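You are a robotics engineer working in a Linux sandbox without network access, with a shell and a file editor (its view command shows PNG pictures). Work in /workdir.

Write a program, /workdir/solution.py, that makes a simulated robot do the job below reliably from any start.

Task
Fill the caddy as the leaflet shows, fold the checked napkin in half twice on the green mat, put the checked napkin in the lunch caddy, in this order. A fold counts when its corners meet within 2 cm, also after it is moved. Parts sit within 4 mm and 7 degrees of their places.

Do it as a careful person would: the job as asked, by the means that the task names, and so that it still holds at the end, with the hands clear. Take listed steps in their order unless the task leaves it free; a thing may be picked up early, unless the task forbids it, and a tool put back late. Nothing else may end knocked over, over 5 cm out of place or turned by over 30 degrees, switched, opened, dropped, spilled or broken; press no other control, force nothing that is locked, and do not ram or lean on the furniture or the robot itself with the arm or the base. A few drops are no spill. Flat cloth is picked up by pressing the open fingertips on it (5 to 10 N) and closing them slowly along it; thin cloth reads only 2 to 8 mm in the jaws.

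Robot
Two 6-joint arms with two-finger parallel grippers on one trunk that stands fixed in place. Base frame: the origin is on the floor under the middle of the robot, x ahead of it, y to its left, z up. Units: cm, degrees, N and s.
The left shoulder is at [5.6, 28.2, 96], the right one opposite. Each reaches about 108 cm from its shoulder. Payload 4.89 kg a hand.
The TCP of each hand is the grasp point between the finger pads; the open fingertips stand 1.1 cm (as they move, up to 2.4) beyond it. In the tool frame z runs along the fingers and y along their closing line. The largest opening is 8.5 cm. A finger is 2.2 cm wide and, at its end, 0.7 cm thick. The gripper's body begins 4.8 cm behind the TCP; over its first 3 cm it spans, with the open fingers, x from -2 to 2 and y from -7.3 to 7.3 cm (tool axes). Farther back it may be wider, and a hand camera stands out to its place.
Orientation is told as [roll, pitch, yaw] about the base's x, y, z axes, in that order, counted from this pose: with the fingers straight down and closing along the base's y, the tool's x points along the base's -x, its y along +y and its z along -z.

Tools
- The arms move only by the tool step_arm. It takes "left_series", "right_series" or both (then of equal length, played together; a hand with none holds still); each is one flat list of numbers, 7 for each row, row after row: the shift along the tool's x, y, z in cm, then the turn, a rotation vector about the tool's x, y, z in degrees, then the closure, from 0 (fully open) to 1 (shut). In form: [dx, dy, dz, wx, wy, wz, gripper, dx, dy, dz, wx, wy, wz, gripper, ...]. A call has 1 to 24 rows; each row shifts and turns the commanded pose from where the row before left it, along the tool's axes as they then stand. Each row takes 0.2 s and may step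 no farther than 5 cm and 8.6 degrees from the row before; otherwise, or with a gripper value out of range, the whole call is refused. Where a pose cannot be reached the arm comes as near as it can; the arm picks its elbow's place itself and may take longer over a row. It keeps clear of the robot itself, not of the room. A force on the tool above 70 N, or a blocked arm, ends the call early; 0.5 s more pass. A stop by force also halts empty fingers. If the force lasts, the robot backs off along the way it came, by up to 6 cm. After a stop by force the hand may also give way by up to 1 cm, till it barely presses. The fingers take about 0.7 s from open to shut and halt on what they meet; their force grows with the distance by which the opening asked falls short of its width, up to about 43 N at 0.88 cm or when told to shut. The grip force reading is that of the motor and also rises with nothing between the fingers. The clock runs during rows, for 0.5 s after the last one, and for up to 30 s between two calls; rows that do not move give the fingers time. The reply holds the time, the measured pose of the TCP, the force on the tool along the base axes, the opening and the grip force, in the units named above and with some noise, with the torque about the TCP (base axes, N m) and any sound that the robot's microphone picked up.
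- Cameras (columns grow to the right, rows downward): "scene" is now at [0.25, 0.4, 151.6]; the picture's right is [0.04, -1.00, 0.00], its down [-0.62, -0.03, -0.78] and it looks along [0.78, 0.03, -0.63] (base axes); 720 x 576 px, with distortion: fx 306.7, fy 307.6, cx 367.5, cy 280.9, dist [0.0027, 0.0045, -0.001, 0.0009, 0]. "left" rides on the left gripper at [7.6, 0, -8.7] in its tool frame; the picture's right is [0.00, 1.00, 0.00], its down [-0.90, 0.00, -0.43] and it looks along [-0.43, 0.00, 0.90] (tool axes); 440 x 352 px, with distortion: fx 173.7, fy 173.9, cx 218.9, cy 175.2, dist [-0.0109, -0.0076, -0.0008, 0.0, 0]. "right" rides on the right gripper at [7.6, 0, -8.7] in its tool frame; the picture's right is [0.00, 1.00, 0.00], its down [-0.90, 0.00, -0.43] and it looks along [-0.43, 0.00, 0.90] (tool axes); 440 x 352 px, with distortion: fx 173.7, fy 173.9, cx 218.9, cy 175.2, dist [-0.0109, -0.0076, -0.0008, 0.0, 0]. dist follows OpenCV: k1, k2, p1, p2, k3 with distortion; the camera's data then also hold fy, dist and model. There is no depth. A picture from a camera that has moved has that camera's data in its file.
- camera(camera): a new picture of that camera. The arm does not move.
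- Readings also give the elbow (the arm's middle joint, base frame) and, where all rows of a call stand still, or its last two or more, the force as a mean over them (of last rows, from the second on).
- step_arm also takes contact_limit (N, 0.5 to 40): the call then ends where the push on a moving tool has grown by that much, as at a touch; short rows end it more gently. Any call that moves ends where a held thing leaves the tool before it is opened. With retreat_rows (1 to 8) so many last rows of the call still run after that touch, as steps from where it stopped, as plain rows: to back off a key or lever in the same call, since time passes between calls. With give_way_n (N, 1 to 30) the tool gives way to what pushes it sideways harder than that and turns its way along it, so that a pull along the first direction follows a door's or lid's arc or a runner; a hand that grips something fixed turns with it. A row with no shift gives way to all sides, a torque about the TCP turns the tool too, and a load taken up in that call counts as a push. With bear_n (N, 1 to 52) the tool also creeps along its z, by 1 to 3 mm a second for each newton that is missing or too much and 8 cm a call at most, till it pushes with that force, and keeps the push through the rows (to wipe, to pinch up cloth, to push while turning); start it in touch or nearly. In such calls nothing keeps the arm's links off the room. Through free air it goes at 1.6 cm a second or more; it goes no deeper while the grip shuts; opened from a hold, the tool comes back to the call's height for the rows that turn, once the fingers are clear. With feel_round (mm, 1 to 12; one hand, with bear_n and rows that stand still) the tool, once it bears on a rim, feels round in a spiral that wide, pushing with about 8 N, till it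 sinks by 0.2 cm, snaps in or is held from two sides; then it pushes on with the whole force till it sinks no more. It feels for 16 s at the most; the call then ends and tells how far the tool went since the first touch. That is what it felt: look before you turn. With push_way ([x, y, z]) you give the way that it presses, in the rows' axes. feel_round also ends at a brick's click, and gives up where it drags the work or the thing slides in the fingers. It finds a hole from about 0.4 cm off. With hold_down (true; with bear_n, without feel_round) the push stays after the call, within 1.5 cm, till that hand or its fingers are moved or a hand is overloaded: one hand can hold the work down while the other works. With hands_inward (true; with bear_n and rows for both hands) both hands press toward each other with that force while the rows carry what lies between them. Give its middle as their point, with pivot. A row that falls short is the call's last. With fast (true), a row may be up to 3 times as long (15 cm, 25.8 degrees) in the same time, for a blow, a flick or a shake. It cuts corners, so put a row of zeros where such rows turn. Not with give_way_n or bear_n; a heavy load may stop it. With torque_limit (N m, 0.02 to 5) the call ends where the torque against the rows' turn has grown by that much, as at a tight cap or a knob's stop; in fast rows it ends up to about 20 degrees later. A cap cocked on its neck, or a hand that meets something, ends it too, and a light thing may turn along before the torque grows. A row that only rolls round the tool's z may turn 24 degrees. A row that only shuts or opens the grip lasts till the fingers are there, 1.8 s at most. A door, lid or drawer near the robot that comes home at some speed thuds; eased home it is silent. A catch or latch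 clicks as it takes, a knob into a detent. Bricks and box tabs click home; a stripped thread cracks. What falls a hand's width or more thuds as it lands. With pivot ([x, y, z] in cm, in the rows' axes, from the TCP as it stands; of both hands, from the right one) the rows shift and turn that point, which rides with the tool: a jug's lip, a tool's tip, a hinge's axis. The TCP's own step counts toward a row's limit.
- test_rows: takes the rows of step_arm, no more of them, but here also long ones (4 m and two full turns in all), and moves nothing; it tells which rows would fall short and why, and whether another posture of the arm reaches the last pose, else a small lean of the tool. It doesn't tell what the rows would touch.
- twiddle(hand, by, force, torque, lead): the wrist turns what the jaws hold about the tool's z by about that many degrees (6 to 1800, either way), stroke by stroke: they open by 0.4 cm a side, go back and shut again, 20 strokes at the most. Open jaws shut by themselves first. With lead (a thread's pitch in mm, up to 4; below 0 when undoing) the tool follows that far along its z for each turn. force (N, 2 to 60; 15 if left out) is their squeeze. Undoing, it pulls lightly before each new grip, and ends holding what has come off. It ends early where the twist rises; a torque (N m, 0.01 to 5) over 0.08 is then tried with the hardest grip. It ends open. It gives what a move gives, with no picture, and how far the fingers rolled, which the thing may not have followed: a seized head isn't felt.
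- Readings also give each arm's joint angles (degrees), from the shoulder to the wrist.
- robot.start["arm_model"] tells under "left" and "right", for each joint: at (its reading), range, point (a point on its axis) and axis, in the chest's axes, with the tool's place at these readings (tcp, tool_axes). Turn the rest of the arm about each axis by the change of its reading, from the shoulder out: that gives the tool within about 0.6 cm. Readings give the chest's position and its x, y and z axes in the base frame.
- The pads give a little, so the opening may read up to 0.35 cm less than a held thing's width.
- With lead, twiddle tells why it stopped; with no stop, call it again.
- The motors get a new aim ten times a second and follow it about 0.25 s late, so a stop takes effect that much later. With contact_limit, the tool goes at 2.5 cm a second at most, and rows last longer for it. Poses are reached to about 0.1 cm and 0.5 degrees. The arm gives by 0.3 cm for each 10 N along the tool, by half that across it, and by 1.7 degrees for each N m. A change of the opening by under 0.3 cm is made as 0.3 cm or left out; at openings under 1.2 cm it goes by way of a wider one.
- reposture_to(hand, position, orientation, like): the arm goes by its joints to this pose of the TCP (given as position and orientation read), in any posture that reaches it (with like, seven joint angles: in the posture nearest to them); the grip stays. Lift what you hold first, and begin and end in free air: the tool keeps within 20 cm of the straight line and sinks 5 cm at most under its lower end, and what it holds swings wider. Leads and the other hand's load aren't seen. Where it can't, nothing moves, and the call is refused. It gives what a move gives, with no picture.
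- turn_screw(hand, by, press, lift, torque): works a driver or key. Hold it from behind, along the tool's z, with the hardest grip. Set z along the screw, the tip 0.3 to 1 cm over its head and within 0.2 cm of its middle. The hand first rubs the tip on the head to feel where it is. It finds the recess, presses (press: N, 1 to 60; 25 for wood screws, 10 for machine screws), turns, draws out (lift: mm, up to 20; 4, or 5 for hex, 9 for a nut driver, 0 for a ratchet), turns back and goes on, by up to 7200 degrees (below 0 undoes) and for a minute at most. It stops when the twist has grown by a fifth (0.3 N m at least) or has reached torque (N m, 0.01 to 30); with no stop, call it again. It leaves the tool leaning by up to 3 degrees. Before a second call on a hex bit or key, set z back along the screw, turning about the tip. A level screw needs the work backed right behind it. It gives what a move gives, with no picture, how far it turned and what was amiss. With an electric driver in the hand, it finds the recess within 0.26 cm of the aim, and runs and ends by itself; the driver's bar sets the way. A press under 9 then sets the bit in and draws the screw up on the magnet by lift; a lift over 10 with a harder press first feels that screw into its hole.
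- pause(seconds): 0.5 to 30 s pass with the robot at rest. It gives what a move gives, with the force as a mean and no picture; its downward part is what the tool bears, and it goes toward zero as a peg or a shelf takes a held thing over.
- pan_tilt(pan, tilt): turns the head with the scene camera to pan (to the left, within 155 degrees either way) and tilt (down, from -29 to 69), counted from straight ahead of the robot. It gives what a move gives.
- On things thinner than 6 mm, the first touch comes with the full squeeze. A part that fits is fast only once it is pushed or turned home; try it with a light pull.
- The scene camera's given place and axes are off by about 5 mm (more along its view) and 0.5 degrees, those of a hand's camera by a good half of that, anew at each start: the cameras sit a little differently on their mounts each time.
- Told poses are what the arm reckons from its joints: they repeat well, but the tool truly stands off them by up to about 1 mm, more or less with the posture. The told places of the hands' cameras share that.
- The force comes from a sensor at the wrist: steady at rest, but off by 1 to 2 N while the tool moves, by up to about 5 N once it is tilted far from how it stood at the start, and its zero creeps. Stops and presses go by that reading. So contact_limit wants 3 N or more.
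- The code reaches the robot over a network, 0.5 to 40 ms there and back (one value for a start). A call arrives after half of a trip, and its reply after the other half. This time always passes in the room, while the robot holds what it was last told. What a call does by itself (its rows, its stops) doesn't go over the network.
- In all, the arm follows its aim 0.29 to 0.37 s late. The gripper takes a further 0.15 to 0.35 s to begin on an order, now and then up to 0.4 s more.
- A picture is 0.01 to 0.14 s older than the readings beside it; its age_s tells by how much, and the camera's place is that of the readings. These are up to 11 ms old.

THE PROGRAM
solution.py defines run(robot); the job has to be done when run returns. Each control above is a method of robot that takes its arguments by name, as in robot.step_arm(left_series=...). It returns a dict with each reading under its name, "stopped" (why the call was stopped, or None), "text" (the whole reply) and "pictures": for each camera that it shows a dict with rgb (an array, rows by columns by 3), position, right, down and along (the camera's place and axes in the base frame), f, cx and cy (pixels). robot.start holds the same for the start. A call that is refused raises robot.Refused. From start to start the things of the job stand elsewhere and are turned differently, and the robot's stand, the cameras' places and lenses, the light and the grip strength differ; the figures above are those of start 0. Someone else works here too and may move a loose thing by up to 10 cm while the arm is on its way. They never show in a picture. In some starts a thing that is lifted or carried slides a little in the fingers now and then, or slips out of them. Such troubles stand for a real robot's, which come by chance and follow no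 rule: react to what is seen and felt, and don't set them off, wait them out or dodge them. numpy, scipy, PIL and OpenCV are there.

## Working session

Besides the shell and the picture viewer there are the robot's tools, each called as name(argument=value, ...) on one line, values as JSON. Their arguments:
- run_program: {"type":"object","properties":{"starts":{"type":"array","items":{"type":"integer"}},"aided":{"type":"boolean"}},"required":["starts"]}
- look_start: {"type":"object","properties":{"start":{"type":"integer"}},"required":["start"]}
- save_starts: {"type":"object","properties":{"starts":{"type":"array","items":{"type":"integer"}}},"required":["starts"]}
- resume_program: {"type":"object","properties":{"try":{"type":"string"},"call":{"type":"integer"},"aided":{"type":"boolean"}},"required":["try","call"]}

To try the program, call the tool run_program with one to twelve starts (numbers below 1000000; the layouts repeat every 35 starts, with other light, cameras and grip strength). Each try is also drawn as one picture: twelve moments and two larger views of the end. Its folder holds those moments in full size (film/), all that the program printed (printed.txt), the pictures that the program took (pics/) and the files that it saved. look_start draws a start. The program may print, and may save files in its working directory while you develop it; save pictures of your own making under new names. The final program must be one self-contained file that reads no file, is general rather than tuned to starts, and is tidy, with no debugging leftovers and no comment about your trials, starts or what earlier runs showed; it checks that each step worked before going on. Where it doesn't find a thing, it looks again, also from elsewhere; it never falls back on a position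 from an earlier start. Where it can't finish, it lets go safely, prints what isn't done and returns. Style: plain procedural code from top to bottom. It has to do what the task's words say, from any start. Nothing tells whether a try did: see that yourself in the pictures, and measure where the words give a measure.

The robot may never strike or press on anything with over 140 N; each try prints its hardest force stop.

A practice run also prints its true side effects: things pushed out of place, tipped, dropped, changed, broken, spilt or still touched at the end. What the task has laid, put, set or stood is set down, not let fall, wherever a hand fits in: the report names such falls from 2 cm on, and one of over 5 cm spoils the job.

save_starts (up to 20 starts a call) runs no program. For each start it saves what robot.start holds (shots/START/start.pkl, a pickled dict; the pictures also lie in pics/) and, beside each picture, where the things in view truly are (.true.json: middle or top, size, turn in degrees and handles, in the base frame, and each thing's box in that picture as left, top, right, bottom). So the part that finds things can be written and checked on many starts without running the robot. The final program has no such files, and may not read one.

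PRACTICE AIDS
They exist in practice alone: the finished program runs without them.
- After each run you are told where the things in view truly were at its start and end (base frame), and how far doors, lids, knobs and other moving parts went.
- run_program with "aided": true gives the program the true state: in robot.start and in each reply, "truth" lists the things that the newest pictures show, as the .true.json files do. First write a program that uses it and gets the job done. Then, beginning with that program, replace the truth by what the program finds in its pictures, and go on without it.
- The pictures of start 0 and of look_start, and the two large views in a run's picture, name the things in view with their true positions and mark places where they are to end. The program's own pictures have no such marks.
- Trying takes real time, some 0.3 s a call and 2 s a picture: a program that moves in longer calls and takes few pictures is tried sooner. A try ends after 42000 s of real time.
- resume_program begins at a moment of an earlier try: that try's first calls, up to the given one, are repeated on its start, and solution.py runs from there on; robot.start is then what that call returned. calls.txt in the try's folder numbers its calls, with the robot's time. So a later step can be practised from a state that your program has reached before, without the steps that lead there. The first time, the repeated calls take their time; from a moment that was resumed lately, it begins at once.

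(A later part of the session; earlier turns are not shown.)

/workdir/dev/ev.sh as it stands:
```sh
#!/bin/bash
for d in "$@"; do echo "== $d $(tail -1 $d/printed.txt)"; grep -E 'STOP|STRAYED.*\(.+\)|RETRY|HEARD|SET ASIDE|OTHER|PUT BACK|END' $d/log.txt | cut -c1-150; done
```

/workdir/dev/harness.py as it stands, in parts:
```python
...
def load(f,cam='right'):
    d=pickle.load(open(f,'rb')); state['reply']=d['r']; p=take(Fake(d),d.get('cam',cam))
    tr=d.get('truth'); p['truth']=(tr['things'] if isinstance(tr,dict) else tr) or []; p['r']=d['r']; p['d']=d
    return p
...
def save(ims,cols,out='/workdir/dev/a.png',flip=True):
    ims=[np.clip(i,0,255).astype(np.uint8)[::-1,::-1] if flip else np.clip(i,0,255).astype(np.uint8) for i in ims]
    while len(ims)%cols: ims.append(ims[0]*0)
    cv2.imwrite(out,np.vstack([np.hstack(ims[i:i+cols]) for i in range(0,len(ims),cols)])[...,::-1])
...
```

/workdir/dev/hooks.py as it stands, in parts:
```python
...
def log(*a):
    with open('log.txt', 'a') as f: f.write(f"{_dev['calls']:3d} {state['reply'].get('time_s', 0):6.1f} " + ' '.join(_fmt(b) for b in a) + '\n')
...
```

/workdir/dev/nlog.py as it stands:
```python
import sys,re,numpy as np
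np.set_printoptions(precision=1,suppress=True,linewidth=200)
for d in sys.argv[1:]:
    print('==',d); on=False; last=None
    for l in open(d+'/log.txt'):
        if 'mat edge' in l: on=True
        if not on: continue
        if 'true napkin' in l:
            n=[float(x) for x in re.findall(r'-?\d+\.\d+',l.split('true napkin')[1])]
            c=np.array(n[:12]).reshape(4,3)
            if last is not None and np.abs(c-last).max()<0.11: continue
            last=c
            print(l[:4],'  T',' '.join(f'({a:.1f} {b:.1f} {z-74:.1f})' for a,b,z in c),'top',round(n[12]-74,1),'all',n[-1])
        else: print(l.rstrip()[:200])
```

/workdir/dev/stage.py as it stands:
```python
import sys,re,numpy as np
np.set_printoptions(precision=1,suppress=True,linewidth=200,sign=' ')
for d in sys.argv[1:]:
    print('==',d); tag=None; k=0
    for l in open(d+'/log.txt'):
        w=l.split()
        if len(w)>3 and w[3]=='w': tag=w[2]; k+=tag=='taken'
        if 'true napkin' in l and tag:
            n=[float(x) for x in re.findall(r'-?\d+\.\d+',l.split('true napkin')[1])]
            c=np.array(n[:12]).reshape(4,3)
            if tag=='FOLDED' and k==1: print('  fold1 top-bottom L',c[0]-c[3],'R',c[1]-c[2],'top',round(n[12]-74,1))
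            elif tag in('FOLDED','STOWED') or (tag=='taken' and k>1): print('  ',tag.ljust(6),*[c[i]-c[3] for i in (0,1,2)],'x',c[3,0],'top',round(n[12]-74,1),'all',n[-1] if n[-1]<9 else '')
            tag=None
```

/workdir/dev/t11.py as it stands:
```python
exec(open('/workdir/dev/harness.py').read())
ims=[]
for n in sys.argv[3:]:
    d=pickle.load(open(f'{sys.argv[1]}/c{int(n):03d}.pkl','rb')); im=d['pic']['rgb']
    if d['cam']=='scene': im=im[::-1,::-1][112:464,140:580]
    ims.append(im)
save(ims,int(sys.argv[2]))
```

run_program(starts=[100,101,11,18,46,43,200,201], aided=true)

```text
start 100: the program ran to its end; ended at 498 s after 274 calls; force stops 0; side effects: none; picture: runs/026_start100/film.png
truly, at the start (base frame, cm): salt shaker middle [67.0, 3.9, 77.3], turned -99.0 degrees; pepper shaker middle [86.0, 3.8, 77.3], turned -122.0 degrees; dill shaker middle [79.2, 9.8, 77.3], turned -93.0 degrees; match safe middle [72.5, -37.1, 77.8], turned -68.0 degrees; oil bottle middle [80.3, -30.6, 78.8], turned -82.0 degrees; enamel cup middle [71.5, 11.4, 76.5], turned -95.0 degrees; enamel cup middle [78.3, 3.1, 76.5], turned -99.0 degrees; enamel cup middle [66.8, -29.5, 76.5], turned -89.0 degrees; enamel cup middle [79.1, -40.0, 76.5], turned -89.0 degrees; checked napkin middle [92.0, 28.9, 74.0], its own corners [[77.0, 43.8, 74.2], [77.0, 14.0, 74.0], [107.0, 13.9, 74.0], [107.0, 44.0, 74.0]], 100% lying open; green mat top [102.5, -1.5, 74.0], turned -90.0 degrees; lunch caddy top [74.2, -13.0, 74.6], turned -90.0 degrees; lunch caddy middle [80.5, -13.0, 76.0], turned -90.0 degrees
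truly, at the end (base frame, cm): salt shaker middle [88.5, -4.8, 77.9], turned -100.0 degrees; pepper shaker middle [88.4, -10.3, 77.9], turned -117.0 degrees; dill shaker middle [88.3, -15.7, 77.9], turned -92.0 degrees; match safe middle [88.4, -21.2, 78.4], turned -68.0 degrees; oil bottle middle [94.6, -20.3, 79.4], turned -82.0 degrees; enamel cup middle [94.5, -5.6, 77.1], turned -100.0 degrees; enamel cup middle [94.5, -13.0, 81.2], turned -119.0 degrees; enamel cup middle [94.5, -5.6, 81.2], turned -154.0 degrees; enamel cup middle [94.5, -13.0, 77.1], turned -84.0 degrees; checked napkin middle [73.5, -12.2, 75.0], its own corners [[66.6, -5.6, 74.8], [66.9, -5.8, 75.2], [66.7, -5.1, 75.3], [66.7, -5.2, 74.6]], 24% lying open; green mat top [102.5, -1.5, 74.0], turned -90.0 degrees; lunch caddy top [74.2, -13.0, 74.6], turned -90.0 degrees; lunch caddy middle [80.5, -13.0, 76.0], turned -90.0 degrees; nylon washer middle [94.0, 52.0, 76.9], turned 180.0 degrees; wing nut middle [94.0, 47.0, 76.9], turned -10.0 degrees; axle spacer middle [94.0, 57.0, 76.7], turned 180.0 degrees
Done.

start 101: the program ran to its end; ended at 527 s after 286 calls; force stops 0; side effects: none; picture: runs/026_start101/film.png
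truly, at the start (base frame, cm): salt shaker middle [77.9, 1.6, 77.3], turned -102.0 degrees; pepper shaker middle [94.8, 0.2, 77.3], turned -88.0 degrees; dill shaker middle [83.3, 6.2, 77.3], turned -87.0 degrees; match safe middle [74.0, -44.7, 77.8], turned -74.0 degrees; oil bottle middle [86.7, -35.5, 78.8], turned -82.0 degrees; enamel cup middle [72.8, 9.9, 76.5], turned -89.0 degrees; enamel cup middle [86.4, -1.0, 76.5], turned -103.0 degrees; enamel cup middle [79.1, -35.6, 76.5], turned -109.0 degrees; enamel cup middle [88.1, -43.6, 76.5], turned -82.0 degrees; checked napkin middle [97.0, 23.9, 74.0], its own corners [[82.0, 38.8, 74.2], [82.0, 9.0, 74.0], [112.0, 8.9, 74.0], [112.0, 39.0, 74.0]], 100% lying open; green mat top [107.5, -6.5, 74.0], turned -90.0 degrees; lunch caddy top [79.2, -18.0, 74.6], turned -90.0 degrees; lunch caddy middle [85.5, -18.0, 76.0], turned -90.0 degrees
truly, at the end (base frame, cm): salt shaker middle [93.4, -9.9, 77.9], turned -102.0 degrees; pepper shaker middle [93.4, -15.2, 77.9], turned -88.0 degrees; dill shaker middle [93.4, -20.6, 77.9], turned -86.0 degrees; match safe middle [93.3, -26.1, 78.4], turned -74.0 degrees; oil bottle middle [99.6, -25.3, 79.4], turned -81.0 degrees; enamel cup middle [99.4, -10.5, 77.1], turned -89.0 degrees; enamel cup middle [99.5, -17.9, 81.2], turned -100.0 degrees; enamel cup middle [99.5, -18.0, 77.1], turned -112.0 degrees; enamel cup middle [99.5, -10.6, 81.2], turned -116.0 degrees; checked napkin middle [78.8, -17.0, 74.9], its own corners [[72.0, -10.7, 75.2], [71.4, -10.5, 75.3], [71.2, -10.3, 75.9], [72.1, -10.6, 74.6]], 26% lying open; green mat top [107.5, -6.5, 74.0], turned -90.0 degrees; lunch caddy top [79.2, -18.0, 74.6], turned -90.0 degrees; lunch caddy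 middle [85.5, -18.0, 76.0], turned -90.0 degrees; nylon washer middle [99.0, 47.0, 76.9], turned 180.0 degrees; wing nut middle [99.0, 42.0, 76.9], turned -10.0 degrees; axle spacer middle [99.0, 52.0, 76.7], turned 180.0 degrees
Done.

start 11: the program ran to its end; ended at 496 s after 278 calls; force stops 0; side effects: none; picture: runs/026_start11/film.png
truly, at the start (base frame, cm): salt shaker middle [65.8, -4.5, 77.3], turned -69.0 degrees; pepper shaker middle [87.1, -5.3, 77.3], turned -85.0 degrees; dill shaker middle [79.4, 1.3, 77.3], turned -102.0 degrees; match safe middle [72.4, -49.6, 77.8], turned -93.0 degrees; oil bottle middle [78.0, -39.2, 78.8], turned -87.0 degrees; enamel cup middle [70.3, 4.8, 76.5], turned -118.0 degrees; enamel cup middle [77.6, -6.6, 76.5], turned -80.0 degrees; enamel cup middle [67.7, -42.7, 76.5], turned -69.0 degrees; enamel cup middle [78.9, -47.2, 76.5], turned -85.0 degrees; checked napkin middle [92.0, 18.9, 74.0], its own corners [[77.0, 33.8, 74.2], [77.0, 4.0, 74.0], [107.0, 3.9, 74.0], [107.0, 34.0, 74.0]], 100% lying open; green mat top [102.5, -11.5, 74.0], turned -90.0 degrees; lunch caddy top [74.2, -23.0, 74.6], turned -90.0 degrees; lunch caddy middle [80.5, -23.0, 76.0], turned -90.0 degrees
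truly, at the end (base frame, cm): salt shaker middle [88.4, -14.9, 77.9], turned -70.0 degrees; pepper shaker middle [88.4, -20.3, 77.9], turned -84.0 degrees; dill shaker middle [88.3, -25.7, 77.9], turned -101.0 degrees; match safe middle [88.4, -31.1, 78.4], turned -94.0 degrees; oil bottle middle [94.3, -30.5, 79.4], turned -153.0 degrees; enamel cup middle [94.5, -15.6, 77.1], turned -118.0 degrees; enamel cup middle [94.3, -23.1, 81.2], turned -100.0 degrees; enamel cup middle [94.4, -23.1, 77.1], turned -69.0 degrees; enamel cup middle [94.5, -15.6, 81.2], turned -115.0 degrees; checked napkin middle [73.8, -22.4, 75.1], its own corners [[66.9, -15.7, 76.1], [67.5, -16.2, 75.9], [67.6, -15.4, 75.8], [66.8, -15.5, 76.0]], 25% lying open; green mat top [102.5, -11.5, 74.0], turned -90.0 degrees; lunch caddy top [74.2, -23.0, 74.6], turned -90.0 degrees; lunch caddy middle [80.5, -23.0, 76.0], turned -90.0 degrees; nylon washer middle [94.0, 42.0, 76.9], turned 180.0 degrees; wing nut middle [94.0, 37.0, 76.9], turned -10.0 degrees; axle spacer middle [94.0, 47.0, 76.7], turned 180.0 degrees
Done.

start 18: the program ran to its end; ended at 535 s after 300 calls; force stops 0; side effects: none; picture: runs/026_start18/film.png
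truly, at the start (base frame, cm): salt shaker middle [71.9, 12.3, 77.3], turned -94.0 degrees; pepper shaker middle [89.0, 14.5, 77.3], turned -106.0 degrees; dill shaker middle [77.3, 21.7, 77.3], turned -84.0 degrees; match safe middle [72.6, -30.0, 77.8], turned -91.0 degrees; oil bottle middle [78.8, -20.1, 78.8], turned -65.0 degrees; enamel cup middle [68.0, 21.3, 76.5], turned -88.0 degrees; enamel cup middle [79.2, 13.8, 76.5], turned -84.0 degrees; enamel cup middle [71.0, -19.5, 76.5], turned -84.0 degrees; enamel cup middle [80.6, -29.0, 76.5], turned -68.0 degrees; checked napkin middle [92.0, 38.9, 74.0], its own corners [[77.0, 53.8, 74.2], [77.0, 24.0, 74.0], [107.0, 23.9, 74.0], [107.0, 54.0, 74.0]], 100% lying open; green mat top [102.5, 8.5, 74.0], turned -90.0 degrees; lunch caddy top [74.2, -3.0, 74.6], turned -90.0 degrees; lunch caddy middle [80.5, -3.0, 76.0], turned -90.0 degrees
truly, at the end (base frame, cm): salt shaker middle [88.6, 5.0, 77.9], turned -154.0 degrees; pepper shaker middle [88.5, -0.3, 77.9], turned -107.0 degrees; dill shaker middle [88.5, -5.6, 77.9], turned -83.0 degrees; match safe middle [88.5, -11.0, 78.4], turned -91.0 degrees; oil bottle middle [94.6, -10.3, 79.4], turned -65.0 degrees; enamel cup middle [94.5, 4.3, 77.1], turned -89.0 degrees; enamel cup middle [94.6, 4.3, 81.2], turned -114.0 degrees; enamel cup middle [94.6, -2.9, 81.2], turned -94.0 degrees; enamel cup middle [94.6, -3.0, 77.1], turned -93.0 degrees; checked napkin middle [73.7, -2.2, 74.9], its own corners [[66.4, 4.3, 74.8], [67.6, 4.4, 74.7], [67.3, 4.6, 74.8], [66.6, 4.5, 74.6]], 26% lying open; green mat top [102.5, 8.5, 74.0], turned -90.0 degrees; lunch caddy top [74.2, -3.0, 74.6], turned -90.0 degrees; lunch caddy middle [80.5, -3.0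, 76.0], turned -90.0 degrees; nylon washer middle [94.0, 62.0, 76.9], turned 180.0 degrees; axle spacer middle [94.0, 67.0, 76.7], turned 180.0 degrees; crank handle middle [99.0, 56.9, 77.5], turned 180.0 degrees
Done.

start 46: the program ran to its end; ended at 495 s after 275 calls; force stops 0; side effects: none; picture: runs/026_start46/film.png
truly, at the start (base frame, cm): salt shaker middle [65.8, -4.5, 77.3], turned -69.0 degrees; pepper shaker middle [87.1, -5.2, 77.3], turned -85.0 degrees; dill shaker middle [79.4, 1.3, 77.3], turned -102.0 degrees; match safe middle [72.5, -49.5, 77.8], turned -93.0 degrees; oil bottle middle [78.1, -39.2, 78.8], turned -87.0 degrees; enamel cup middle [70.3, 4.8, 76.5], turned -118.0 degrees; enamel cup middle [77.6, -6.5, 76.5], turned -80.0 degrees; enamel cup middle [67.7, -42.7, 76.5], turned -69.0 degrees; enamel cup middle [78.9, -47.1, 76.5], turned -85.0 degrees; checked napkin middle [92.0, 19.0, 74.0], its own corners [[77.0, 33.9, 74.2], [77.0, 4.0, 74.0], [107.0, 4.0, 74.0], [107.0, 34.0, 74.0]], 100% lying open; green mat top [102.5, -11.5, 74.0], turned -90.0 degrees; lunch caddy top [74.2, -23.0, 74.6], turned -90.0 degrees; lunch caddy middle [80.5, -23.0, 76.0], turned -90.0 degrees
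truly, at the end (base frame, cm): salt shaker middle [88.5, -15.0, 77.9], turned -69.0 degrees; pepper shaker middle [88.3, -20.4, 77.9], turned -88.0 degrees; dill shaker middle [88.4, -25.7, 77.9], turned -101.0 degrees; match safe middle [88.4, -31.1, 78.4], turned -93.0 degrees; oil bottle middle [94.4, -30.3, 79.4], turned -112.0 degrees; enamel cup middle [94.4, -15.6, 81.2], turned -67.0 degrees; enamel cup middle [94.4, -23.0, 81.2], turned -96.0 degrees; enamel cup middle [94.4, -15.7, 77.1], turned -69.0 degrees; enamel cup middle [94.4, -23.0, 77.1], turned -114.0 degrees; checked napkin middle [74.0, -22.1, 75.1], its own corners [[67.4, -15.9, 75.1], [67.0, -16.3, 75.5], [67.4, -15.2, 76.0], [67.4, -15.3, 74.8]], 24% lying open; green mat top [102.5, -11.5, 74.0], turned -90.0 degrees; lunch caddy top [74.2, -23.0, 74.6], turned -90.0 degrees; lunch caddy middle [80.5, -23.0, 76.0], turned -90.0 degrees; nylon washer middle [94.0, 42.0, 76.9], turned 180.0 degrees; wing nut middle [94.0, 37.0, 76.9], turned -10.0 degrees; axle spacer middle [94.0, 47.0, 76.7], turned -180.0 degrees
Done.

start 43: the program ran to its end; ended at 454 s after 215 calls; force stops 0; side effects: none; picture: runs/026_start43/film.png
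truly, at the start (base frame, cm): salt shaker middle [73.8, -1.0, 77.3], turned -125.0 degrees; pepper shaker middle [92.8, -0.2, 77.3], turned -104.0 degrees; dill shaker middle [86.4, 5.7, 77.3], turned -121.0 degrees; match safe middle [77.9, -44.0, 77.8], turned -107.0 degrees; oil bottle middle [83.0, -34.0, 78.8], turned -108.0 degrees; enamel cup middle [73.3, 8.7, 76.5], turned -94.0 degrees; enamel cup middle [85.8, -1.7, 76.5], turned -85.0 degrees; enamel cup middle [75.5, -35.1, 76.5], turned -106.0 degrees; enamel cup middle [85.2, -41.0, 76.5], turned -94.0 degrees; checked napkin middle [97.0, 23.9, 74.0], its own corners [[82.0, 38.8, 74.2], [82.0, 9.0, 74.0], [112.0, 8.9, 74.0], [112.0, 39.0, 74.0]], 100% lying open; green mat top [107.5, -6.5, 74.0], turned -90.0 degrees; lunch caddy top [79.2, -18.0, 74.6], turned -90.0 degrees; lunch caddy middle [85.5, -18.0, 76.0], turned -90.0 degrees
truly, at the end (base frame, cm): salt shaker middle [73.8, -1.0, 77.3], turned -125.0 degrees; pepper shaker middle [92.8, -0.2, 77.3], turned -104.0 degrees; dill shaker middle [86.4, 5.7, 77.3], turned -121.0 degrees; oil bottle middle [83.0, -34.0, 78.8], turned -108.0 degrees; enamel cup middle [99.5, -10.7, 77.1], turned -90.0 degrees; enamel cup middle [99.6, -10.7, 81.2], turned -135.0 degrees; enamel cup middle [74.3, -42.2, 77.1], turned 138.0 degrees; enamel cup middle [99.6, -18.1, 77.1], turned -155.0 degrees; checked napkin middle [97.0, 23.9, 74.0], its own corners [[82.0, 38.8, 74.2], [82.0, 9.0, 74.0], [112.0, 8.9, 74.0], [112.0, 39.0, 74.0]], 100% lying open; green mat top [107.5, -6.5, 74.0], turned -90.0 degrees; lunch caddy top [79.2, -18.0, 74.6], turned -90.0 degrees; lunch caddy middle [85.5, -18.0, 76.0], turned -90.0 degrees; loon t-shirt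 middle [121.3, -33.1, 76.6], its own corners (two of the hem, then the upper outer ends) [[123.6, -38.6, 74.6], [118.9, -36.0, 74.2], [124.6, -32.1, 74.1], [106.7, -33.2, 74.7]], the middle of its top edge [117.5, -29.1, 74.2], 20% lying open; lunch caddy leaflet middle [138.6, -0.3, 87.3], turned -93.0 degrees
Not done: filling the caddy, folding the napkin and putting it in the caddy.

start 200: the program ran to its end; ended at 494 s after 276 calls; force stops 0; side effects: none; picture: runs/026_start200/film.png
truly, at the start (base frame, cm): salt shaker middle [68.5, 3.6, 77.3], turned -71.0 degrees; pepper shaker middle [85.5, 3.0, 77.3], turned -87.0 degrees; dill shaker middle [79.4, 11.0, 77.3], turned -104.0 degrees; match safe middle [67.4, -38.4, 77.8], turned -122.0 degrees; oil bottle middle [78.5, -32.4, 78.8], turned -100.0 degrees; enamel cup middle [69.4, 11.9, 76.5], turned -101.0 degrees; enamel cup middle [78.0, 4.0, 76.5], turned -97.0 degrees; enamel cup middle [70.1, -30.4, 76.5], turned -79.0 degrees; enamel cup middle [79.9, -39.3, 76.5], turned -92.0 degrees; checked napkin middle [92.0, 28.9, 74.0], its own corners [[77.0, 43.8, 74.2], [77.0, 14.0, 74.0], [107.0, 13.9, 74.0], [107.0, 44.0, 74.0]], 100% lying open; green mat top [102.5, -1.5, 74.0], turned -90.0 degrees; lunch caddy top [74.2, -13.0, 74.6], turned -90.0 degrees; lunch caddy middle [80.5, -13.0, 76.0], turned -90.0 degrees
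truly, at the end (base frame, cm): salt shaker middle [88.4, -5.0, 77.9], turned -71.0 degrees; pepper shaker middle [88.5, -10.4, 77.9], turned -122.0 degrees; dill shaker middle [88.5, -15.8, 77.9], turned -104.0 degrees; match safe middle [88.5, -21.1, 78.4], turned -121.0 degrees; oil bottle middle [94.7, -20.4, 79.4], turned -100.0 degrees; enamel cup middle [94.6, -5.7, 77.1], turned -67.0 degrees; enamel cup middle [94.6, -5.8, 81.2], turned -133.0 degrees; enamel cup middle [94.6, -13.1, 77.1], turned -114.0 degrees; enamel cup middle [94.6, -13.0, 81.2], turned -112.0 degrees; checked napkin middle [73.4, -12.3, 75.0], its own corners [[66.5, -5.4, 74.7], [66.9, -6.2, 74.8], [67.1, -5.4, 74.8], [66.4, -5.2, 74.6]], 26% lying open; green mat top [102.5, -1.5, 74.0], turned -90.0 degrees; lunch caddy top [74.2, -13.0, 74.6], turned -90.0 degrees; lunch caddy middle [80.5, -13.0, 76.0], turned -90.0 degrees; nylon washer middle [94.0, 52.0, 76.9], turned 180.0 degrees; wing nut middle [94.0, 47.0, 76.9], turned -10.0 degrees; axle spacer middle [94.0, 57.0, 76.7], turned 180.0 degrees
Done.

start 201: the program ran to its end; ended at 506 s after 285 calls; force stops 0; side effects: none; picture: runs/026_start201/film.png
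truly, at the start (base frame, cm): salt shaker middle [66.9, 6.5, 77.3], turned -105.0 degrees; pepper shaker middle [90.9, 2.9, 77.3], turned -80.0 degrees; dill shaker middle [76.4, 9.5, 77.3], turned -83.0 degrees; match safe middle [71.0, -40.0, 77.8], turned -90.0 degrees; oil bottle middle [81.7, -30.2, 78.8], turned -102.0 degrees; enamel cup middle [67.9, 15.4, 76.5], turned -57.0 degrees; enamel cup middle [77.7, 3.3, 76.5], turned -90.0 degrees; enamel cup middle [71.1, -32.7, 76.5], turned -77.0 degrees; enamel cup middle [80.6, -37.8, 76.5], turned -114.0 degrees; checked napkin middle [92.0, 28.9, 74.0], its own corners [[77.0, 43.8, 74.2], [77.0, 14.0, 74.0], [107.0, 13.9, 74.0], [107.0, 44.0, 74.0]], 100% lying open; green mat top [102.5, -1.5, 74.0], turned -90.0 degrees; lunch caddy top [74.2, -13.0, 74.6], turned -90.0 degrees; lunch caddy middle [80.5, -13.0, 76.0], turned -90.0 degrees
truly, at the end (base frame, cm): salt shaker middle [88.4, -5.0, 77.9], turned -106.0 degrees; pepper shaker middle [88.4, -10.4, 77.9], turned -65.0 degrees; dill shaker middle [88.5, -15.9, 77.9], turned -75.0 degrees; match safe middle [88.5, -21.1, 78.4], turned -90.0 degrees; oil bottle middle [94.6, -20.4, 79.4], turned -102.0 degrees; enamel cup middle [94.5, -5.7, 77.1], turned -82.0 degrees; enamel cup middle [94.5, -13.1, 81.2], turned -115.0 degrees; enamel cup middle [94.4, -5.8, 81.2], turned -22.0 degrees; enamel cup middle [94.6, -13.1, 77.1], turned -139.0 degrees; checked napkin middle [73.9, -12.3, 75.0], its own corners [[66.8, -6.1, 75.3], [67.2, -6.2, 75.7], [67.1, -5.4, 75.7], [66.7, -5.9, 75.2]], 25% lying open; green mat top [102.5, -1.5, 74.0], turned -90.0 degrees; lunch caddy top [74.2, -13.0, 74.6], turned -90.0 degrees; lunch caddy middle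 [80.5, -13.0, 76.0], turned -90.0 degrees; wing nut middle [94.0, 47.0, 76.9], turned -10.0 degrees; nylon washer middle [94.0, 52.0, 76.9], turned 180.0 degrees; axle spacer middle [94.0, 57.0, 76.7], turned 180.0 degrees
Done.
```

```bash
cd /workdir; dev/ev.sh runs/026_*; python dev/stage.py runs/026_* | grep -v taken
```

```text
== runs/026_start100 Done.
274  497.6 END real 1187.39
== runs/026_start101 Done.
286  526.5 END real 1258.40
== runs/026_start11 Done.
 77  142.7 STOP stopped in row 5 (right hand): the held thing left the tool; the commanded pose is now the measured one
 78  142.7 RETRY oil
278  496.1 END real 1132.77
== runs/026_start18 Done.
 22   33.8 RETRY cup
300  535.3 END real 1183.13
== runs/026_start200 Done.
276  494.1 END real 1219.88
== runs/026_start201 Done.
285  506.2 END real 1207.63
== runs/026_start43 Not done: filling the caddy, folding the napkin and putting it in the caddy.
 37   66.3 STOP stopped in row 8 (right hand): the held thing left the tool; the commanded pose is now the measured one
 38   66.3 RETRY cup
 83  159.0 RETRY cup
102  201.4 RETRY cup
121  243.9 RETRY cup
140  286.4 RETRY cup
159  328.0 RETRY cup
178  370.6 RETRY cup
197  411.9 RETRY cup
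215  453.8 END real 704.13
== runs/026_start46 Done.
 22   35.6 RETRY cup
275  494.7 END real 1196.93
== runs/026_start100
  fold1 top-bottom L [-0.2 -0.2  0.1] R [-0.4  0.3  0.7] top 0.8
   FOLDED [ 0.   0.3  0. ] [-0.1  0.5  0.1] [-0.1  0.   0.1] x 77.3 top 2.7 all 0.52
   STOWED [-0.1 -0.4  0.2] [ 0.2 -0.6  0.6] [ 0.   0.1  0.7] x 66.7 top 3.1 all 0.87
== runs/026_start101
  fold1 top-bottom L [-0.3  0.   0.1] R [-0.3  0.2  0.6] top 0.7
   FOLDED [ 0.2  0.4  0. ] [ 0.7  0.   0.1] [ 0.6 -0.3  0.1] x 81.1 top 2.6 all 0.81
   STOWED [-0.1 -0.1  0.6] [-0.7  0.1  0.7] [-0.9  0.3  1.3] x 72.1 top 2.3 all 1.61
== runs/026_start11
  fold1 top-bottom L [-0.2 -0.3  0.1] R [-0.5  0.   0.2] top 0.8
   FOLDED [ 0.   0.3  0.1] [-0.5  0.8  0.1] [-0.7  0.3  0.2] x 77.7 top 3.1 all 0.95
   STOWED [ 0.1 -0.2  0.1] [ 0.7 -0.7 -0.1] [ 0.8  0.1 -0.2] x 66.8 top 3.2 all 0.99
== runs/026_start18
  fold1 top-bottom L [-0.2 -0.2  0.1] R [-0.4  0.2  0.7] top 0.8
   FOLDED [ 0.3  0.4  0. ] [-0.6  0.2  0.1] [-0.6  0.   0.4] x 77.5 top 2.2 all 1.06
   STOWED [-0.2 -0.2  0.2] [ 1.  -0.1  0.1] [ 0.7  0.1  0.2] x 66.6 top 2.3 all 1.21
== runs/026_start200
  fold1 top-bottom L [-0.2 -0.3  0.3] R [-0.7  0.1  1.2] top 1.3
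   FOLDED [-0.1  0.3  0.1] [-0.3  1.   0.3] [-0.8  0.4  0.3] x 77.5 top 2.9 all 1.09
   STOWED [ 0.1 -0.2  0.1] [ 0.5 -1.   0.2] [ 0.7 -0.2  0.2] x 66.4 top 3.1 all 1.14
== runs/026_start201
  fold1 top-bottom L [-0.2 -0.3  0.3] R [-0.8  0.1  0.1] top 0.8
   FOLDED [ 0.   0.4  0.1] [-0.2  0.5  0.2] [-0.2 -0.1  0.6] x 77.5 top 2.3 all 0.73
   STOWED [ 0.1 -0.2  0.1] [ 0.5 -0.3  0.5] [ 0.4  0.5  0.5] x 66.7 top 2.6 all 0.86
== runs/026_start43
== runs/026_start46
  fold1 top-bottom L [-0.6 -0.3  0.1] R [-0.9  0.2  1.3] top 1.3
   FOLDED [ 0.2  0.7  0. ] [ 0.8  1.1  0.1] [ 0.5  0.4  0.2] x 75.0 top 2.4 all 1.36
   STOWED [ 0.  -0.6  0.3] [-0.4 -1.   0.7] [ 0.   0.1  1.2] x 67.4 top 3.1 all 1.28
```

```bash
cd /workdir; for s in 18 46; do grep -B7 -A1 RETRY runs/026_start$s/log.txt | cut -c1-170;  grep LOOSE runs/026_start$s/log.txt | cut -c1-250; done; sed -n '/ 37 /,/ 60 /p' runs/026_start43/log.txt | cut -c1-220 | head -40; ls runs/026_start43 | head -20; python dev/t11.py runs/026_start43 3 35 42 44
```

```text
 17   23.2   cand matches [ 93.9  -10.4   77.04] 0.21 
 17   23.2   cand matches [88.27  4.96 77.04] 0.20 
 17   23.2   cand matches [107.53 -19.27  74.14] 0.19 
 17   23.2 LOOSE ((matches [ 72.67 -30.04] 1.00) (cup [68.07 21.19] 1.00) (dill [77.25 21.52] 1.00) (oil [ 78.73 -20.21] 1.00) (cup [ 80.6  -29.11] 1.00) (pepper [88.98 1
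 17   23.2 PLAN cup ([68.07 21.19 74.14] (26 10 10))
 19   28.6 there cup [-0.04  0.07  0.  ] 0.66 0.99
 21   33.8 there cup [ 0.59 -0.59  0.  ] 0.24 -0.00
 22   33.8 RETRY cup
 25   40.7 track [80.49 -3.14  0.01] 0.99
 17   23.2 LOOSE ((matches [ 72.67 -30.04] 1.00) (cup [68.07 21.19] 1.00) (dill [77.25 21.52] 1.00) (oil [ 78.73 -20.21] 1.00) (cup [ 80.6  -29.11] 1.00) (pepper [88.98 14.37] 1.00) (cup [79.19 13.76] 1.00) (salt [71.99 12.16] 1.00) (cup [ 70.97 -19.
 29   46.2 LOOSE ((matches [ 72.66 -30.04] 1.00) (cup [63.13 29.29] 1.00) (oil [ 78.72 -20.21] 1.00) (dill [77.22 21.51] 1.00) (cup [ 80.58 -29.12] 1.00) (pepper [88.99 14.39] 1.00) (cup [79.17 13.75] 1.00) (salt [71.97 12.15] 1.00) (cup [ 70.97 -19.
 17   24.3   cand dill [79.14  1.32 73.96] 0.50 TAKEN
 17   24.3   cand matches [ 93.73 -30.26  76.86] 0.19 
 17   24.3   cand salt [ 56.97 -20.93  73.96] 0.15 
 17   24.3 LOOSE ((cup [70.12  4.81] 1.00) (matches [ 72.35 -49.53] 1.00) (oil [ 77.91 -39.16] 1.00) (cup [ 67.54 -42.64] 1.00) (cup [77.42 -6.5 ] 1.00) (salt [65.67 -4.5
 17   24.3 PLAN cup ([70.12  4.81 73.96] (20 10 10))
 19   30.4 there cup [ 0.02 -0.06  0.  ] 0.69 0.97
 21   35.6 there cup [0.32 0.05 0.  ] 0.26 -0.00
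 22   35.6 RETRY cup
 25   42.3 track [ 80.33 -23.04   0.03] 0.99
 17   24.3 LOOSE ((cup [70.12  4.81] 1.00) (matches [ 72.35 -49.53] 1.00) (oil [ 77.91 -39.16] 1.00) (cup [ 67.54 -42.64] 1.00) (cup [77.42 -6.5 ] 1.00) (salt [65.67 -4.55] 1.00) (cup [ 78.74 -47.13] 1.00) (pepper [86.88 -5.23] 1.00) (dill [79.14  1.
 29   47.8 LOOSE ((matches [ 72.35 -49.53] 1.00) (oil [ 77.89 -39.17] 1.00) (cup [63.33  0.51] 1.00) (cup [ 67.53 -42.65] 1.00) (cup [77.42 -6.53] 1.00) (salt [65.62 -4.53] 1.00) (cup [ 78.74 -47.14] 1.00) (pepper [86.86 -5.27] 1.00) (dill [79.14  1.
 37   66.3 STOP stopped in row 8 (right hand): the held thing left the tool; the commanded pose is now the measured one
 38   66.3 RETRY cup
 40   71.5    true cup (74.30 -42.20 77.10) rel [ -5.21 -24.06 -24.93] tilt 62 yaw 138.00
 40   71.5 track [ 85.55 -18.11  -0.01] 0.99
 42   73.9    true cup (74.30 -42.20 77.10) rel [ -3.26  -4.04 -18.93] tilt 62 yaw 138.00
 44   77.1    true cup (74.30 -42.20 77.10) rel [ -3.13 -42.1  -18.89] tilt 62 yaw 138.00
 44   77.1   cand oil [ 83.09 -34.13  74.  ] 0.74 TAKEN
 44   77.1   cand cup [85.86 -1.78 74.  ] 0.67 TAKEN
 44   77.1   cand salt [73.89 -1.09 74.  ] 0.61 TAKEN
 44   77.1   cand dill [86.39  5.6  74.  ] 0.55 TAKEN
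 44   77.1   cand pepper [92.77 -0.25 74.  ] 0.51 TAKEN
 44   77.1   cand cup [ 85.3 -41.1  74. ] 0.47 TAKEN
 44   77.1   cand matches [ 98.93 -25.42  76.9 ] 0.20 
 44   77.1   cand salt [105.99 -51.99  74.  ] 0.20 
 44   77.1   cand salt [92.77 -0.25 74.  ] 0.20 
 44   77.1   cand cup [ 74.   -41.79  74.  ] 0.18 
 44   77.1   cand matches [112.25 -32.62  74.  ] 0.18 
 44   77.1   cand cup [86.37 -0.77 74.  ] 0.18 
 44   77.1   cand salt [92.06  8.29 74.  ] 0.17 
 46   82.3    true cup (74.30 -42.20 77.10) rel [  4.74 -48.14 -16.87] tilt 62 yaw 138.00
 48   84.9    true cup (74.30 -42.20 77.10) rel [  4.76 -24.05 -16.95] tilt 62 yaw 138.00
 50   87.5    true cup (74.30 -42.20 77.10) rel [  4.75   1.98 -16.89] tilt 62 yaw 138.00
 50   87.5   cand oil [ 83.08 -34.12  74.  ] 0.66 TAKEN
 50   87.5   cand cup [85.88 -1.77 74.  ] 0.66 TAKEN
 50   87.5   cand dill [86.4   5.63 74.  ] 0.58 TAKEN
 50   87.5   cand salt [73.88 -1.07 74.  ] 0.56 TAKEN
 50   87.5   cand pepper [92.76 -0.24 74.  ] 0.45 TAKEN
 50   87.5   cand cup [ 85.31 -41.1   74.  ] 0.43 TAKEN
 50   87.5   cand cup [86.2 -1.  74. ] 0.25 
 50   87.5   cand cup [ 74.06 -41.81  74.  ] 0.22 
 50   87.5   cand cup [ 75.21 -43.22  74.  ] 0.19 
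 50   87.5   cand matches [ 98.93 -25.54  76.9 ] 0.15 
 52   95.4    true cup (74.30 -42.20 77.10) rel [-15.27  -0.27 -16.85] tilt 62 yaw 138.00
 54   99.0    true cup (74.30 -42.20 77.10) rel [-15.09 -46.04 -16.85] tilt 62 yaw 138.00
 54   99.0   cand cup [85.89 -1.78 74.  ] 0.65 TAKEN
 54   99.0   cand oil [ 83.08 -34.16  74.  ] 0.59 TAKEN
 54   99.0   cand dill [86.39  5.6  74.  ] 0.57 TAKEN
 54   99.0   cand salt [73.88 -1.07 74.  ] 0.56 TAKEN
 54   99.0   cand pepper [92.77 -0.24 74.  ] 0.47 TAKEN
 54   99.0   cand cup [ 85.28 -41.12  74.  ] 0.47 TAKEN
c003.pkl
c005.pkl
c007.pkl
c009.pkl
c011.pkl
c013.pkl
c015.pkl
c017.pkl
c019.pkl
c021.pkl
c025.pkl
c031.pkl
c033.pkl
c035.pkl
c040.pkl
c042.pkl
c044.pkl
c046.pkl
c048.pkl
c050.pkl
```

View /workdir/dev/a.png

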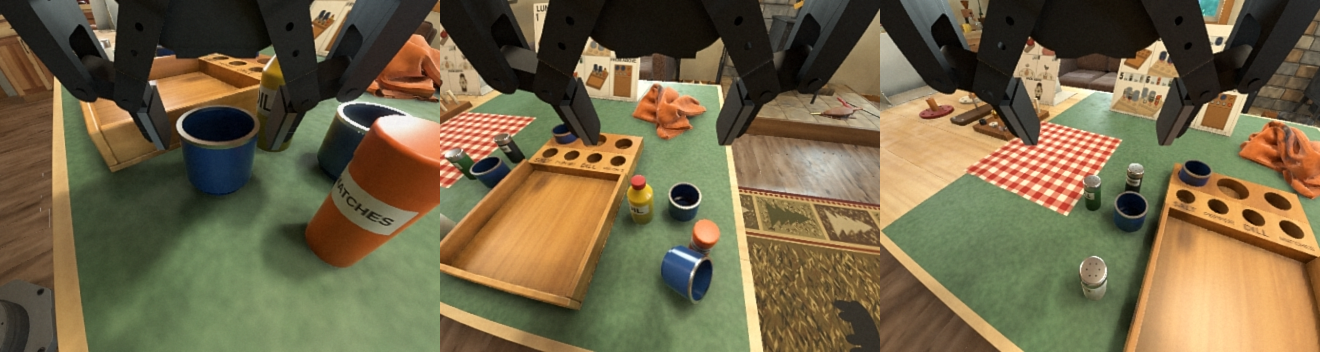

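```bash
cd /workdir; sed -n '/^ 31 /,/^ 38 /p' runs/026_start43/log.txt | cut -c1-150; sed -n '/^ 6[0-9] .*PLAN/,/^ 83 /p' runs/026_start43/log.txt | grep -v -E 'cand|true' | cut -c1-200
```

```text
 31   53.3 sits cup [-0.12 -0.11  0.  ] 0.86 0.98
 31   53.3 PLAN cup ([ 75.62 -35.21  74.  ] (20 55 10))
 33   56.8 there cup [-0.04 -0.03  0.  ] 0.74 1.00
 35   62.0    true cup (75.50 -35.10 76.50) rel [-0.02  0.12 -2.39] tilt 0 yaw -106.00
 35   62.0 there cup [0.02 0.03 0.  ] 0.66 0.99
 36   64.2 grip 5.39 27.00
 36   64.2 carry cup height 12.30
 37   66.3 STOP stopped in row 8 (right hand): the held thing left the tool; the commanded pose is now the measured one
 38   66.3 RETRY cup
 69  136.2 PLAN cup ([85.89 -1.78 74.  ] (26 60 10))
 71  139.0 there cup [-0.   -0.05  0.  ] 0.84 0.99
 73  144.2 there cup [-0.   -0.01  0.  ] 0.53 1.00
 74  146.4 grip 5.32 20.40
 74  146.4 carry cup height 9.30
 77  151.0 held cup 0.69 [0.05 0.17] 0.67
 77  151.0 track [ 85.57 -18.16   0.04] 0.99
 79  156.0 lowered cup short 0.01 (0.50 0.50 1.20) 5.32
 82  159.0 sits cup [ 0.06 -0.02  0.  ] 0.77 1.00
 82  159.0 PLAN cup None
 83  159.0 RETRY cup
```

```bash
cd /workdir; cat > dev/last.py <<'E'
exec(open('/workdir/dev/harness.py').read())
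ims=[]
for d in sys.argv[2:]:
    f=sorted(glob.glob(d+'/c*.pkl'))[-1]; im=pickle.load(open(f,'rb'))['pic']['rgb']
    ims.append(cv2.resize(im[20:200,110:330],None,fx=2,fy=2,interpolation=cv2.INTER_CUBIC))
save(ims,int(sys.argv[1]))
E
python dev/last.py 3 runs/026_start{101,11,46,201,100,200}; python dev/nlog.py runs/026_start46 | grep -A16 'lean -' | head -12 | cut -c1-140;  python dev/nlog.py runs/026_start101 | tail -12 | cut -c1-140
```

```text
184  345.7 lean -12 bite 1.32
185  348.3 down w (0.15 0.15) ([75.  21.3 75. ] [74.7 -5.6 74.9])
186    T (75.4 22.7 2.5) (75.1 -6.9 2.7) (77.7 -7.1 0.0) (78.0 22.9 0.0) top 2.7 all 30.06
187  349.9 open w (1.75 1.82) ([75.  21.3 74.9] [74.7 -5.6 74.9])
188    T (75.9 21.9 3.1) (75.7 -6.2 3.1) (77.7 -7.1 0.0) (78.0 22.9 0.0) top 3.1 all 30.0
189  352.4 FOLDED w (1.75 1.82) ([77.6 21.4 82. ] [77.2 -5.6 82. ])
190    T (77.4 22.6 0.1) (76.8 -6.9 1.3) (77.7 -7.1 0.0) (78.0 22.9 0.0) top 1.3 all 30.0
195  359.3 napkin ([15.13 30.15] 1.00 0.21 False) ((62.70 -7.00) (77.60 -7.30) (78.00 22.90) (62.70 23.10))
198  365.3 lies there [0.75 0.72 0.75 0.5 ] [60 49 60 60]
201  370.2 pressed (70.25 7.98 75.25) (0.60 0.20 8.20)
210    T (85.8 -3.5 0.1) (56.2 -3.6 0.2) (56.2 -4.4 -0.5) (86.1 -4.0 0.0) top 0.7 all 29.91
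210  386.2 napkin ([27.02 15.24] 1.00 0.24 True) ((58.90 -4.50) (85.80 -4.10) (86.10 11.10) (58.90 10.70))
272  503.1 lifted w (0.19 0.19) ([65.5 14.9 92.8] [64.6  2.  92.7])
273    T (64.8 15.2 20.5) (64.6 15.6 21.1) (64.7 16.0 21.1) (64.9 15.5 20.3) top 21.2 all 1.0
274  503.1 track [ 85.28 -17.72  -0.51] 0.96
275  508.1 over w (0.19 0.19) ([ 87.5 -11.1  92.6] [ 87.3 -23.9  92.6])
276    T (86.8 -10.8 20.3) (86.6 -10.5 20.9) (86.6 -10.0 20.9) (86.8 -10.5 20.1) top 20.9 all 1.02
277  513.0 down w (0.19 0.19) ([ 74.4 -11.1  75.9] [ 74.4 -24.   75.9])
278    T (73.7 -10.8 3.6) (73.5 -10.5 4.2) (73.5 -10.0 4.2) (73.8 -10.5 3.4) top 4.3 all 1.02
280  517.6 STOWED w (1.49 1.49) ([ 72.1 -11.2  83.9] [ 72.  -24.1  83.9])
281    T (72.0 -10.7 1.2) (71.4 -10.5 1.3) (71.2 -10.3 1.9) (72.1 -10.6 0.6) top 2.3 all 1.61
286  526.5 track [ 85.4  -17.84  -0.03] 0.95
286  526.5 in tray 227.36
286  526.5 END real 1258.40
```

View /workdir/dev/a.png

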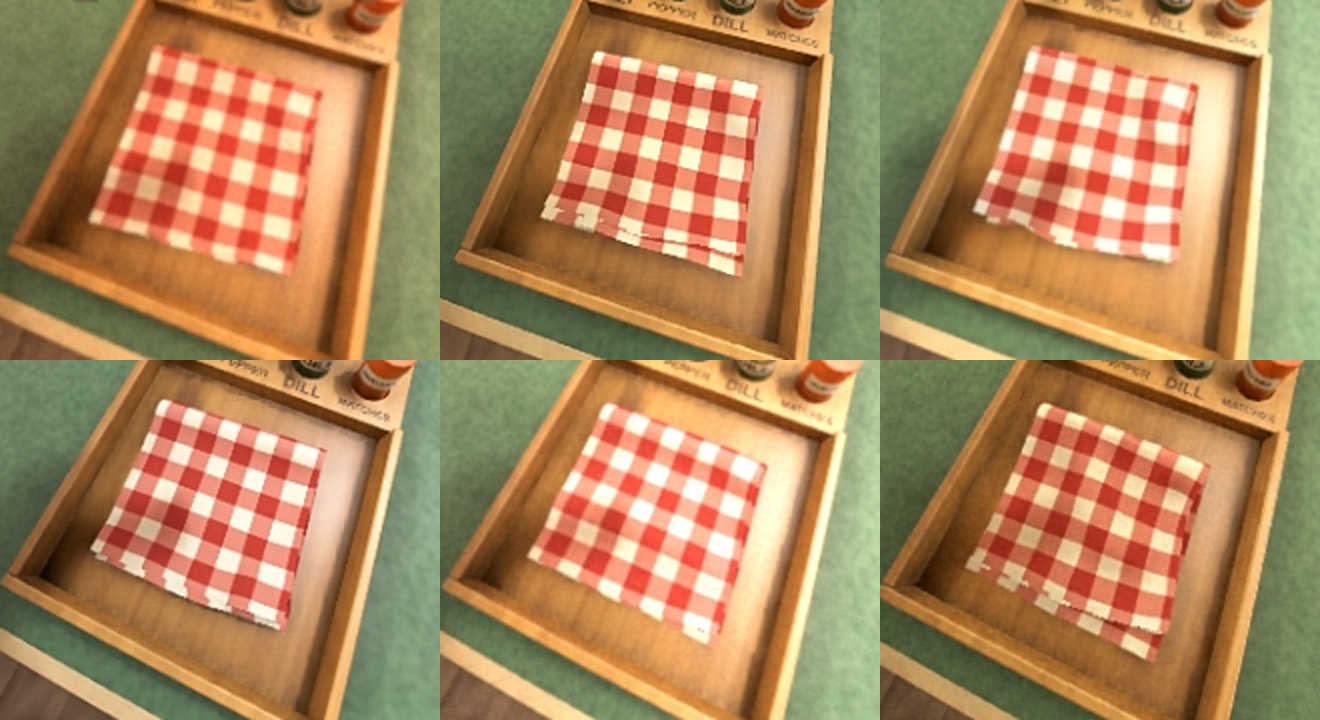

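```bash
cd /workdir; cat > dev/stage2.py <<'E'
import sys,re,numpy as np
for d in sys.argv[1:]:
    tag=None; k=0; out={1:[],2:[]}
    for l in open(d+'/log.txt'):
        w=l.split()
        if len(w)>3 and w[3]=='w': tag=w[2]; k+=tag=='taken'; tips=[float(x) for x in re.findall(r'-?\d+\.\d*',l)][3:]
        if k in(1,2) and 'far corner' in l: out[k].append('see '+w[4])
        if k in(1,2) and 'lean ' in l: out[k].append('bite '+w[5])
        if 'true napkin' in l and tag and k in (1,2):
            n=[float(x) for x in re.findall(r'-?\d+\.\d+',l.split('true napkin')[1])]
            c=np.array(n[:12]).reshape(4,3); b,t=(2,1) if k==1 else (3,2)
            if tag=='lifted': out[k].append(f'truebite {np.hypot(c[t,0]-tips[3],c[t,2]-tips[5]):.1f}')
            if tag in('lifted','over','down'): out[k].append(f'{tag} {c[b,0]:.1f}')
            if tag=='FOLDED': out[k].append(f'END {c[b,0]:.1f} top {c[t,0]:.1f} z {c[t,2]-74:.1f} tip {last:.1f}')
            if tag=='down': last=tips[3]
            tag=None
    for k in (1,2): print(d[-8:],k,' | '.join(out[k]))
E
python dev/stage2.py runs/026_* runs/024_start39 | sort -k2,2 -s
```

```text
start100 1 truebite 2.1 | lifted 75.8 | see 76.03 | over 76.0 | see 76.08 | bite 1.47 | down 77.6 | END 77.6 top 77.2 z 0.7 tip 74.6
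start101 1 truebite 2.2 | lifted 81.5 | see 81.49 | over 81.5 | see 81.39 | bite 1.80 | down 82.7 | END 82.7 top 82.4 z 0.6 tip 79.6
_start11 1 truebite 2.0 | lifted 76.6 | see 76.40 | over 76.8 | see 76.60 | bite 1.65 | down 78.0 | END 78.0 top 77.5 z 0.2 tip 74.9
_start18 1 truebite 2.1 | lifted 76.0 | see 76.18 | over 76.3 | see 76.23 | bite 1.64 | down 77.5 | END 77.5 top 77.1 z 0.7 tip 74.6
start200 1 truebite 2.0 | lifted 76.3 | see 76.25 | over 76.5 | see 76.45 | bite 1.47 | down 78.1 | END 78.1 top 77.4 z 1.2 tip 75.0
start201 1 truebite 1.7 | lifted 76.4 | see 76.35 | over 76.9 | see 76.70 | bite 1.35 | down 78.4 | END 78.4 top 77.6 z 0.1 tip 75.3
_start43 1 
_start46 1 truebite 1.7 | lifted 75.8 | see 75.82 | over 76.3 | see 76.02 | bite 1.32 | down 77.7 | END 77.7 top 76.8 z 1.3 tip 74.7
_start39 1 truebite 2.2 | lifted 81.5 | see 81.86 | over 81.5 | see 81.61 | bite 1.70 | down 82.9 | END 82.9 top 82.7 z 0.1 tip 79.9
start100 2 truebite 2.2 | lifted 76.1 | see 76.68 | over 76.0 | see 76.38 | bite 1.65 | down 77.3 | END 77.3 top 77.2 z 0.1 tip 74.8
start101 2 truebite 2.3 | lifted 80.3 | see 80.86 | over 80.5 | see 80.76 | bite 1.77 | down 81.2 | END 81.1 top 81.7 z 0.1 tip 79.0
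_start11 2 truebite 1.8 | lifted 76.2 | see 76.10 | over 76.5 | see 76.30 | bite 1.65 | down 77.7 | END 77.7 top 77.0 z 0.2 tip 74.7
_start18 2 truebite 1.7 | lifted 75.7 | see 75.91 | over 75.9 | see 76.11 | bite 1.48 | down 77.6 | END 77.5 top 76.9 z 0.4 tip 74.6
start200 2 truebite 1.9 | lifted 76.2 | see 76.37 | over 76.4 | see 76.27 | bite 1.50 | down 77.5 | END 77.5 top 76.7 z 0.3 tip 74.7
start201 2 truebite 1.7 | lifted 76.1 | see 76.20 | over 76.5 | see 76.25 | bite 1.35 | down 77.5 | END 77.5 top 77.3 z 0.6 tip 74.9
_start43 2 
_start46 2 truebite 1.8 | lifted 75.5 | see 75.42 | over 74.8 | see 74.87 | bite 1.77 | down 75.0 | END 75.0 top 75.5 z 0.2 tip 73.0
_start39 2 truebite 2.3 | lifted 81.0 | see 81.48 | over 81.0 | see 81.23 | bite 1.85 | down 81.1 | END 81.1 top 82.0 z 0.1 tip 79.3
```

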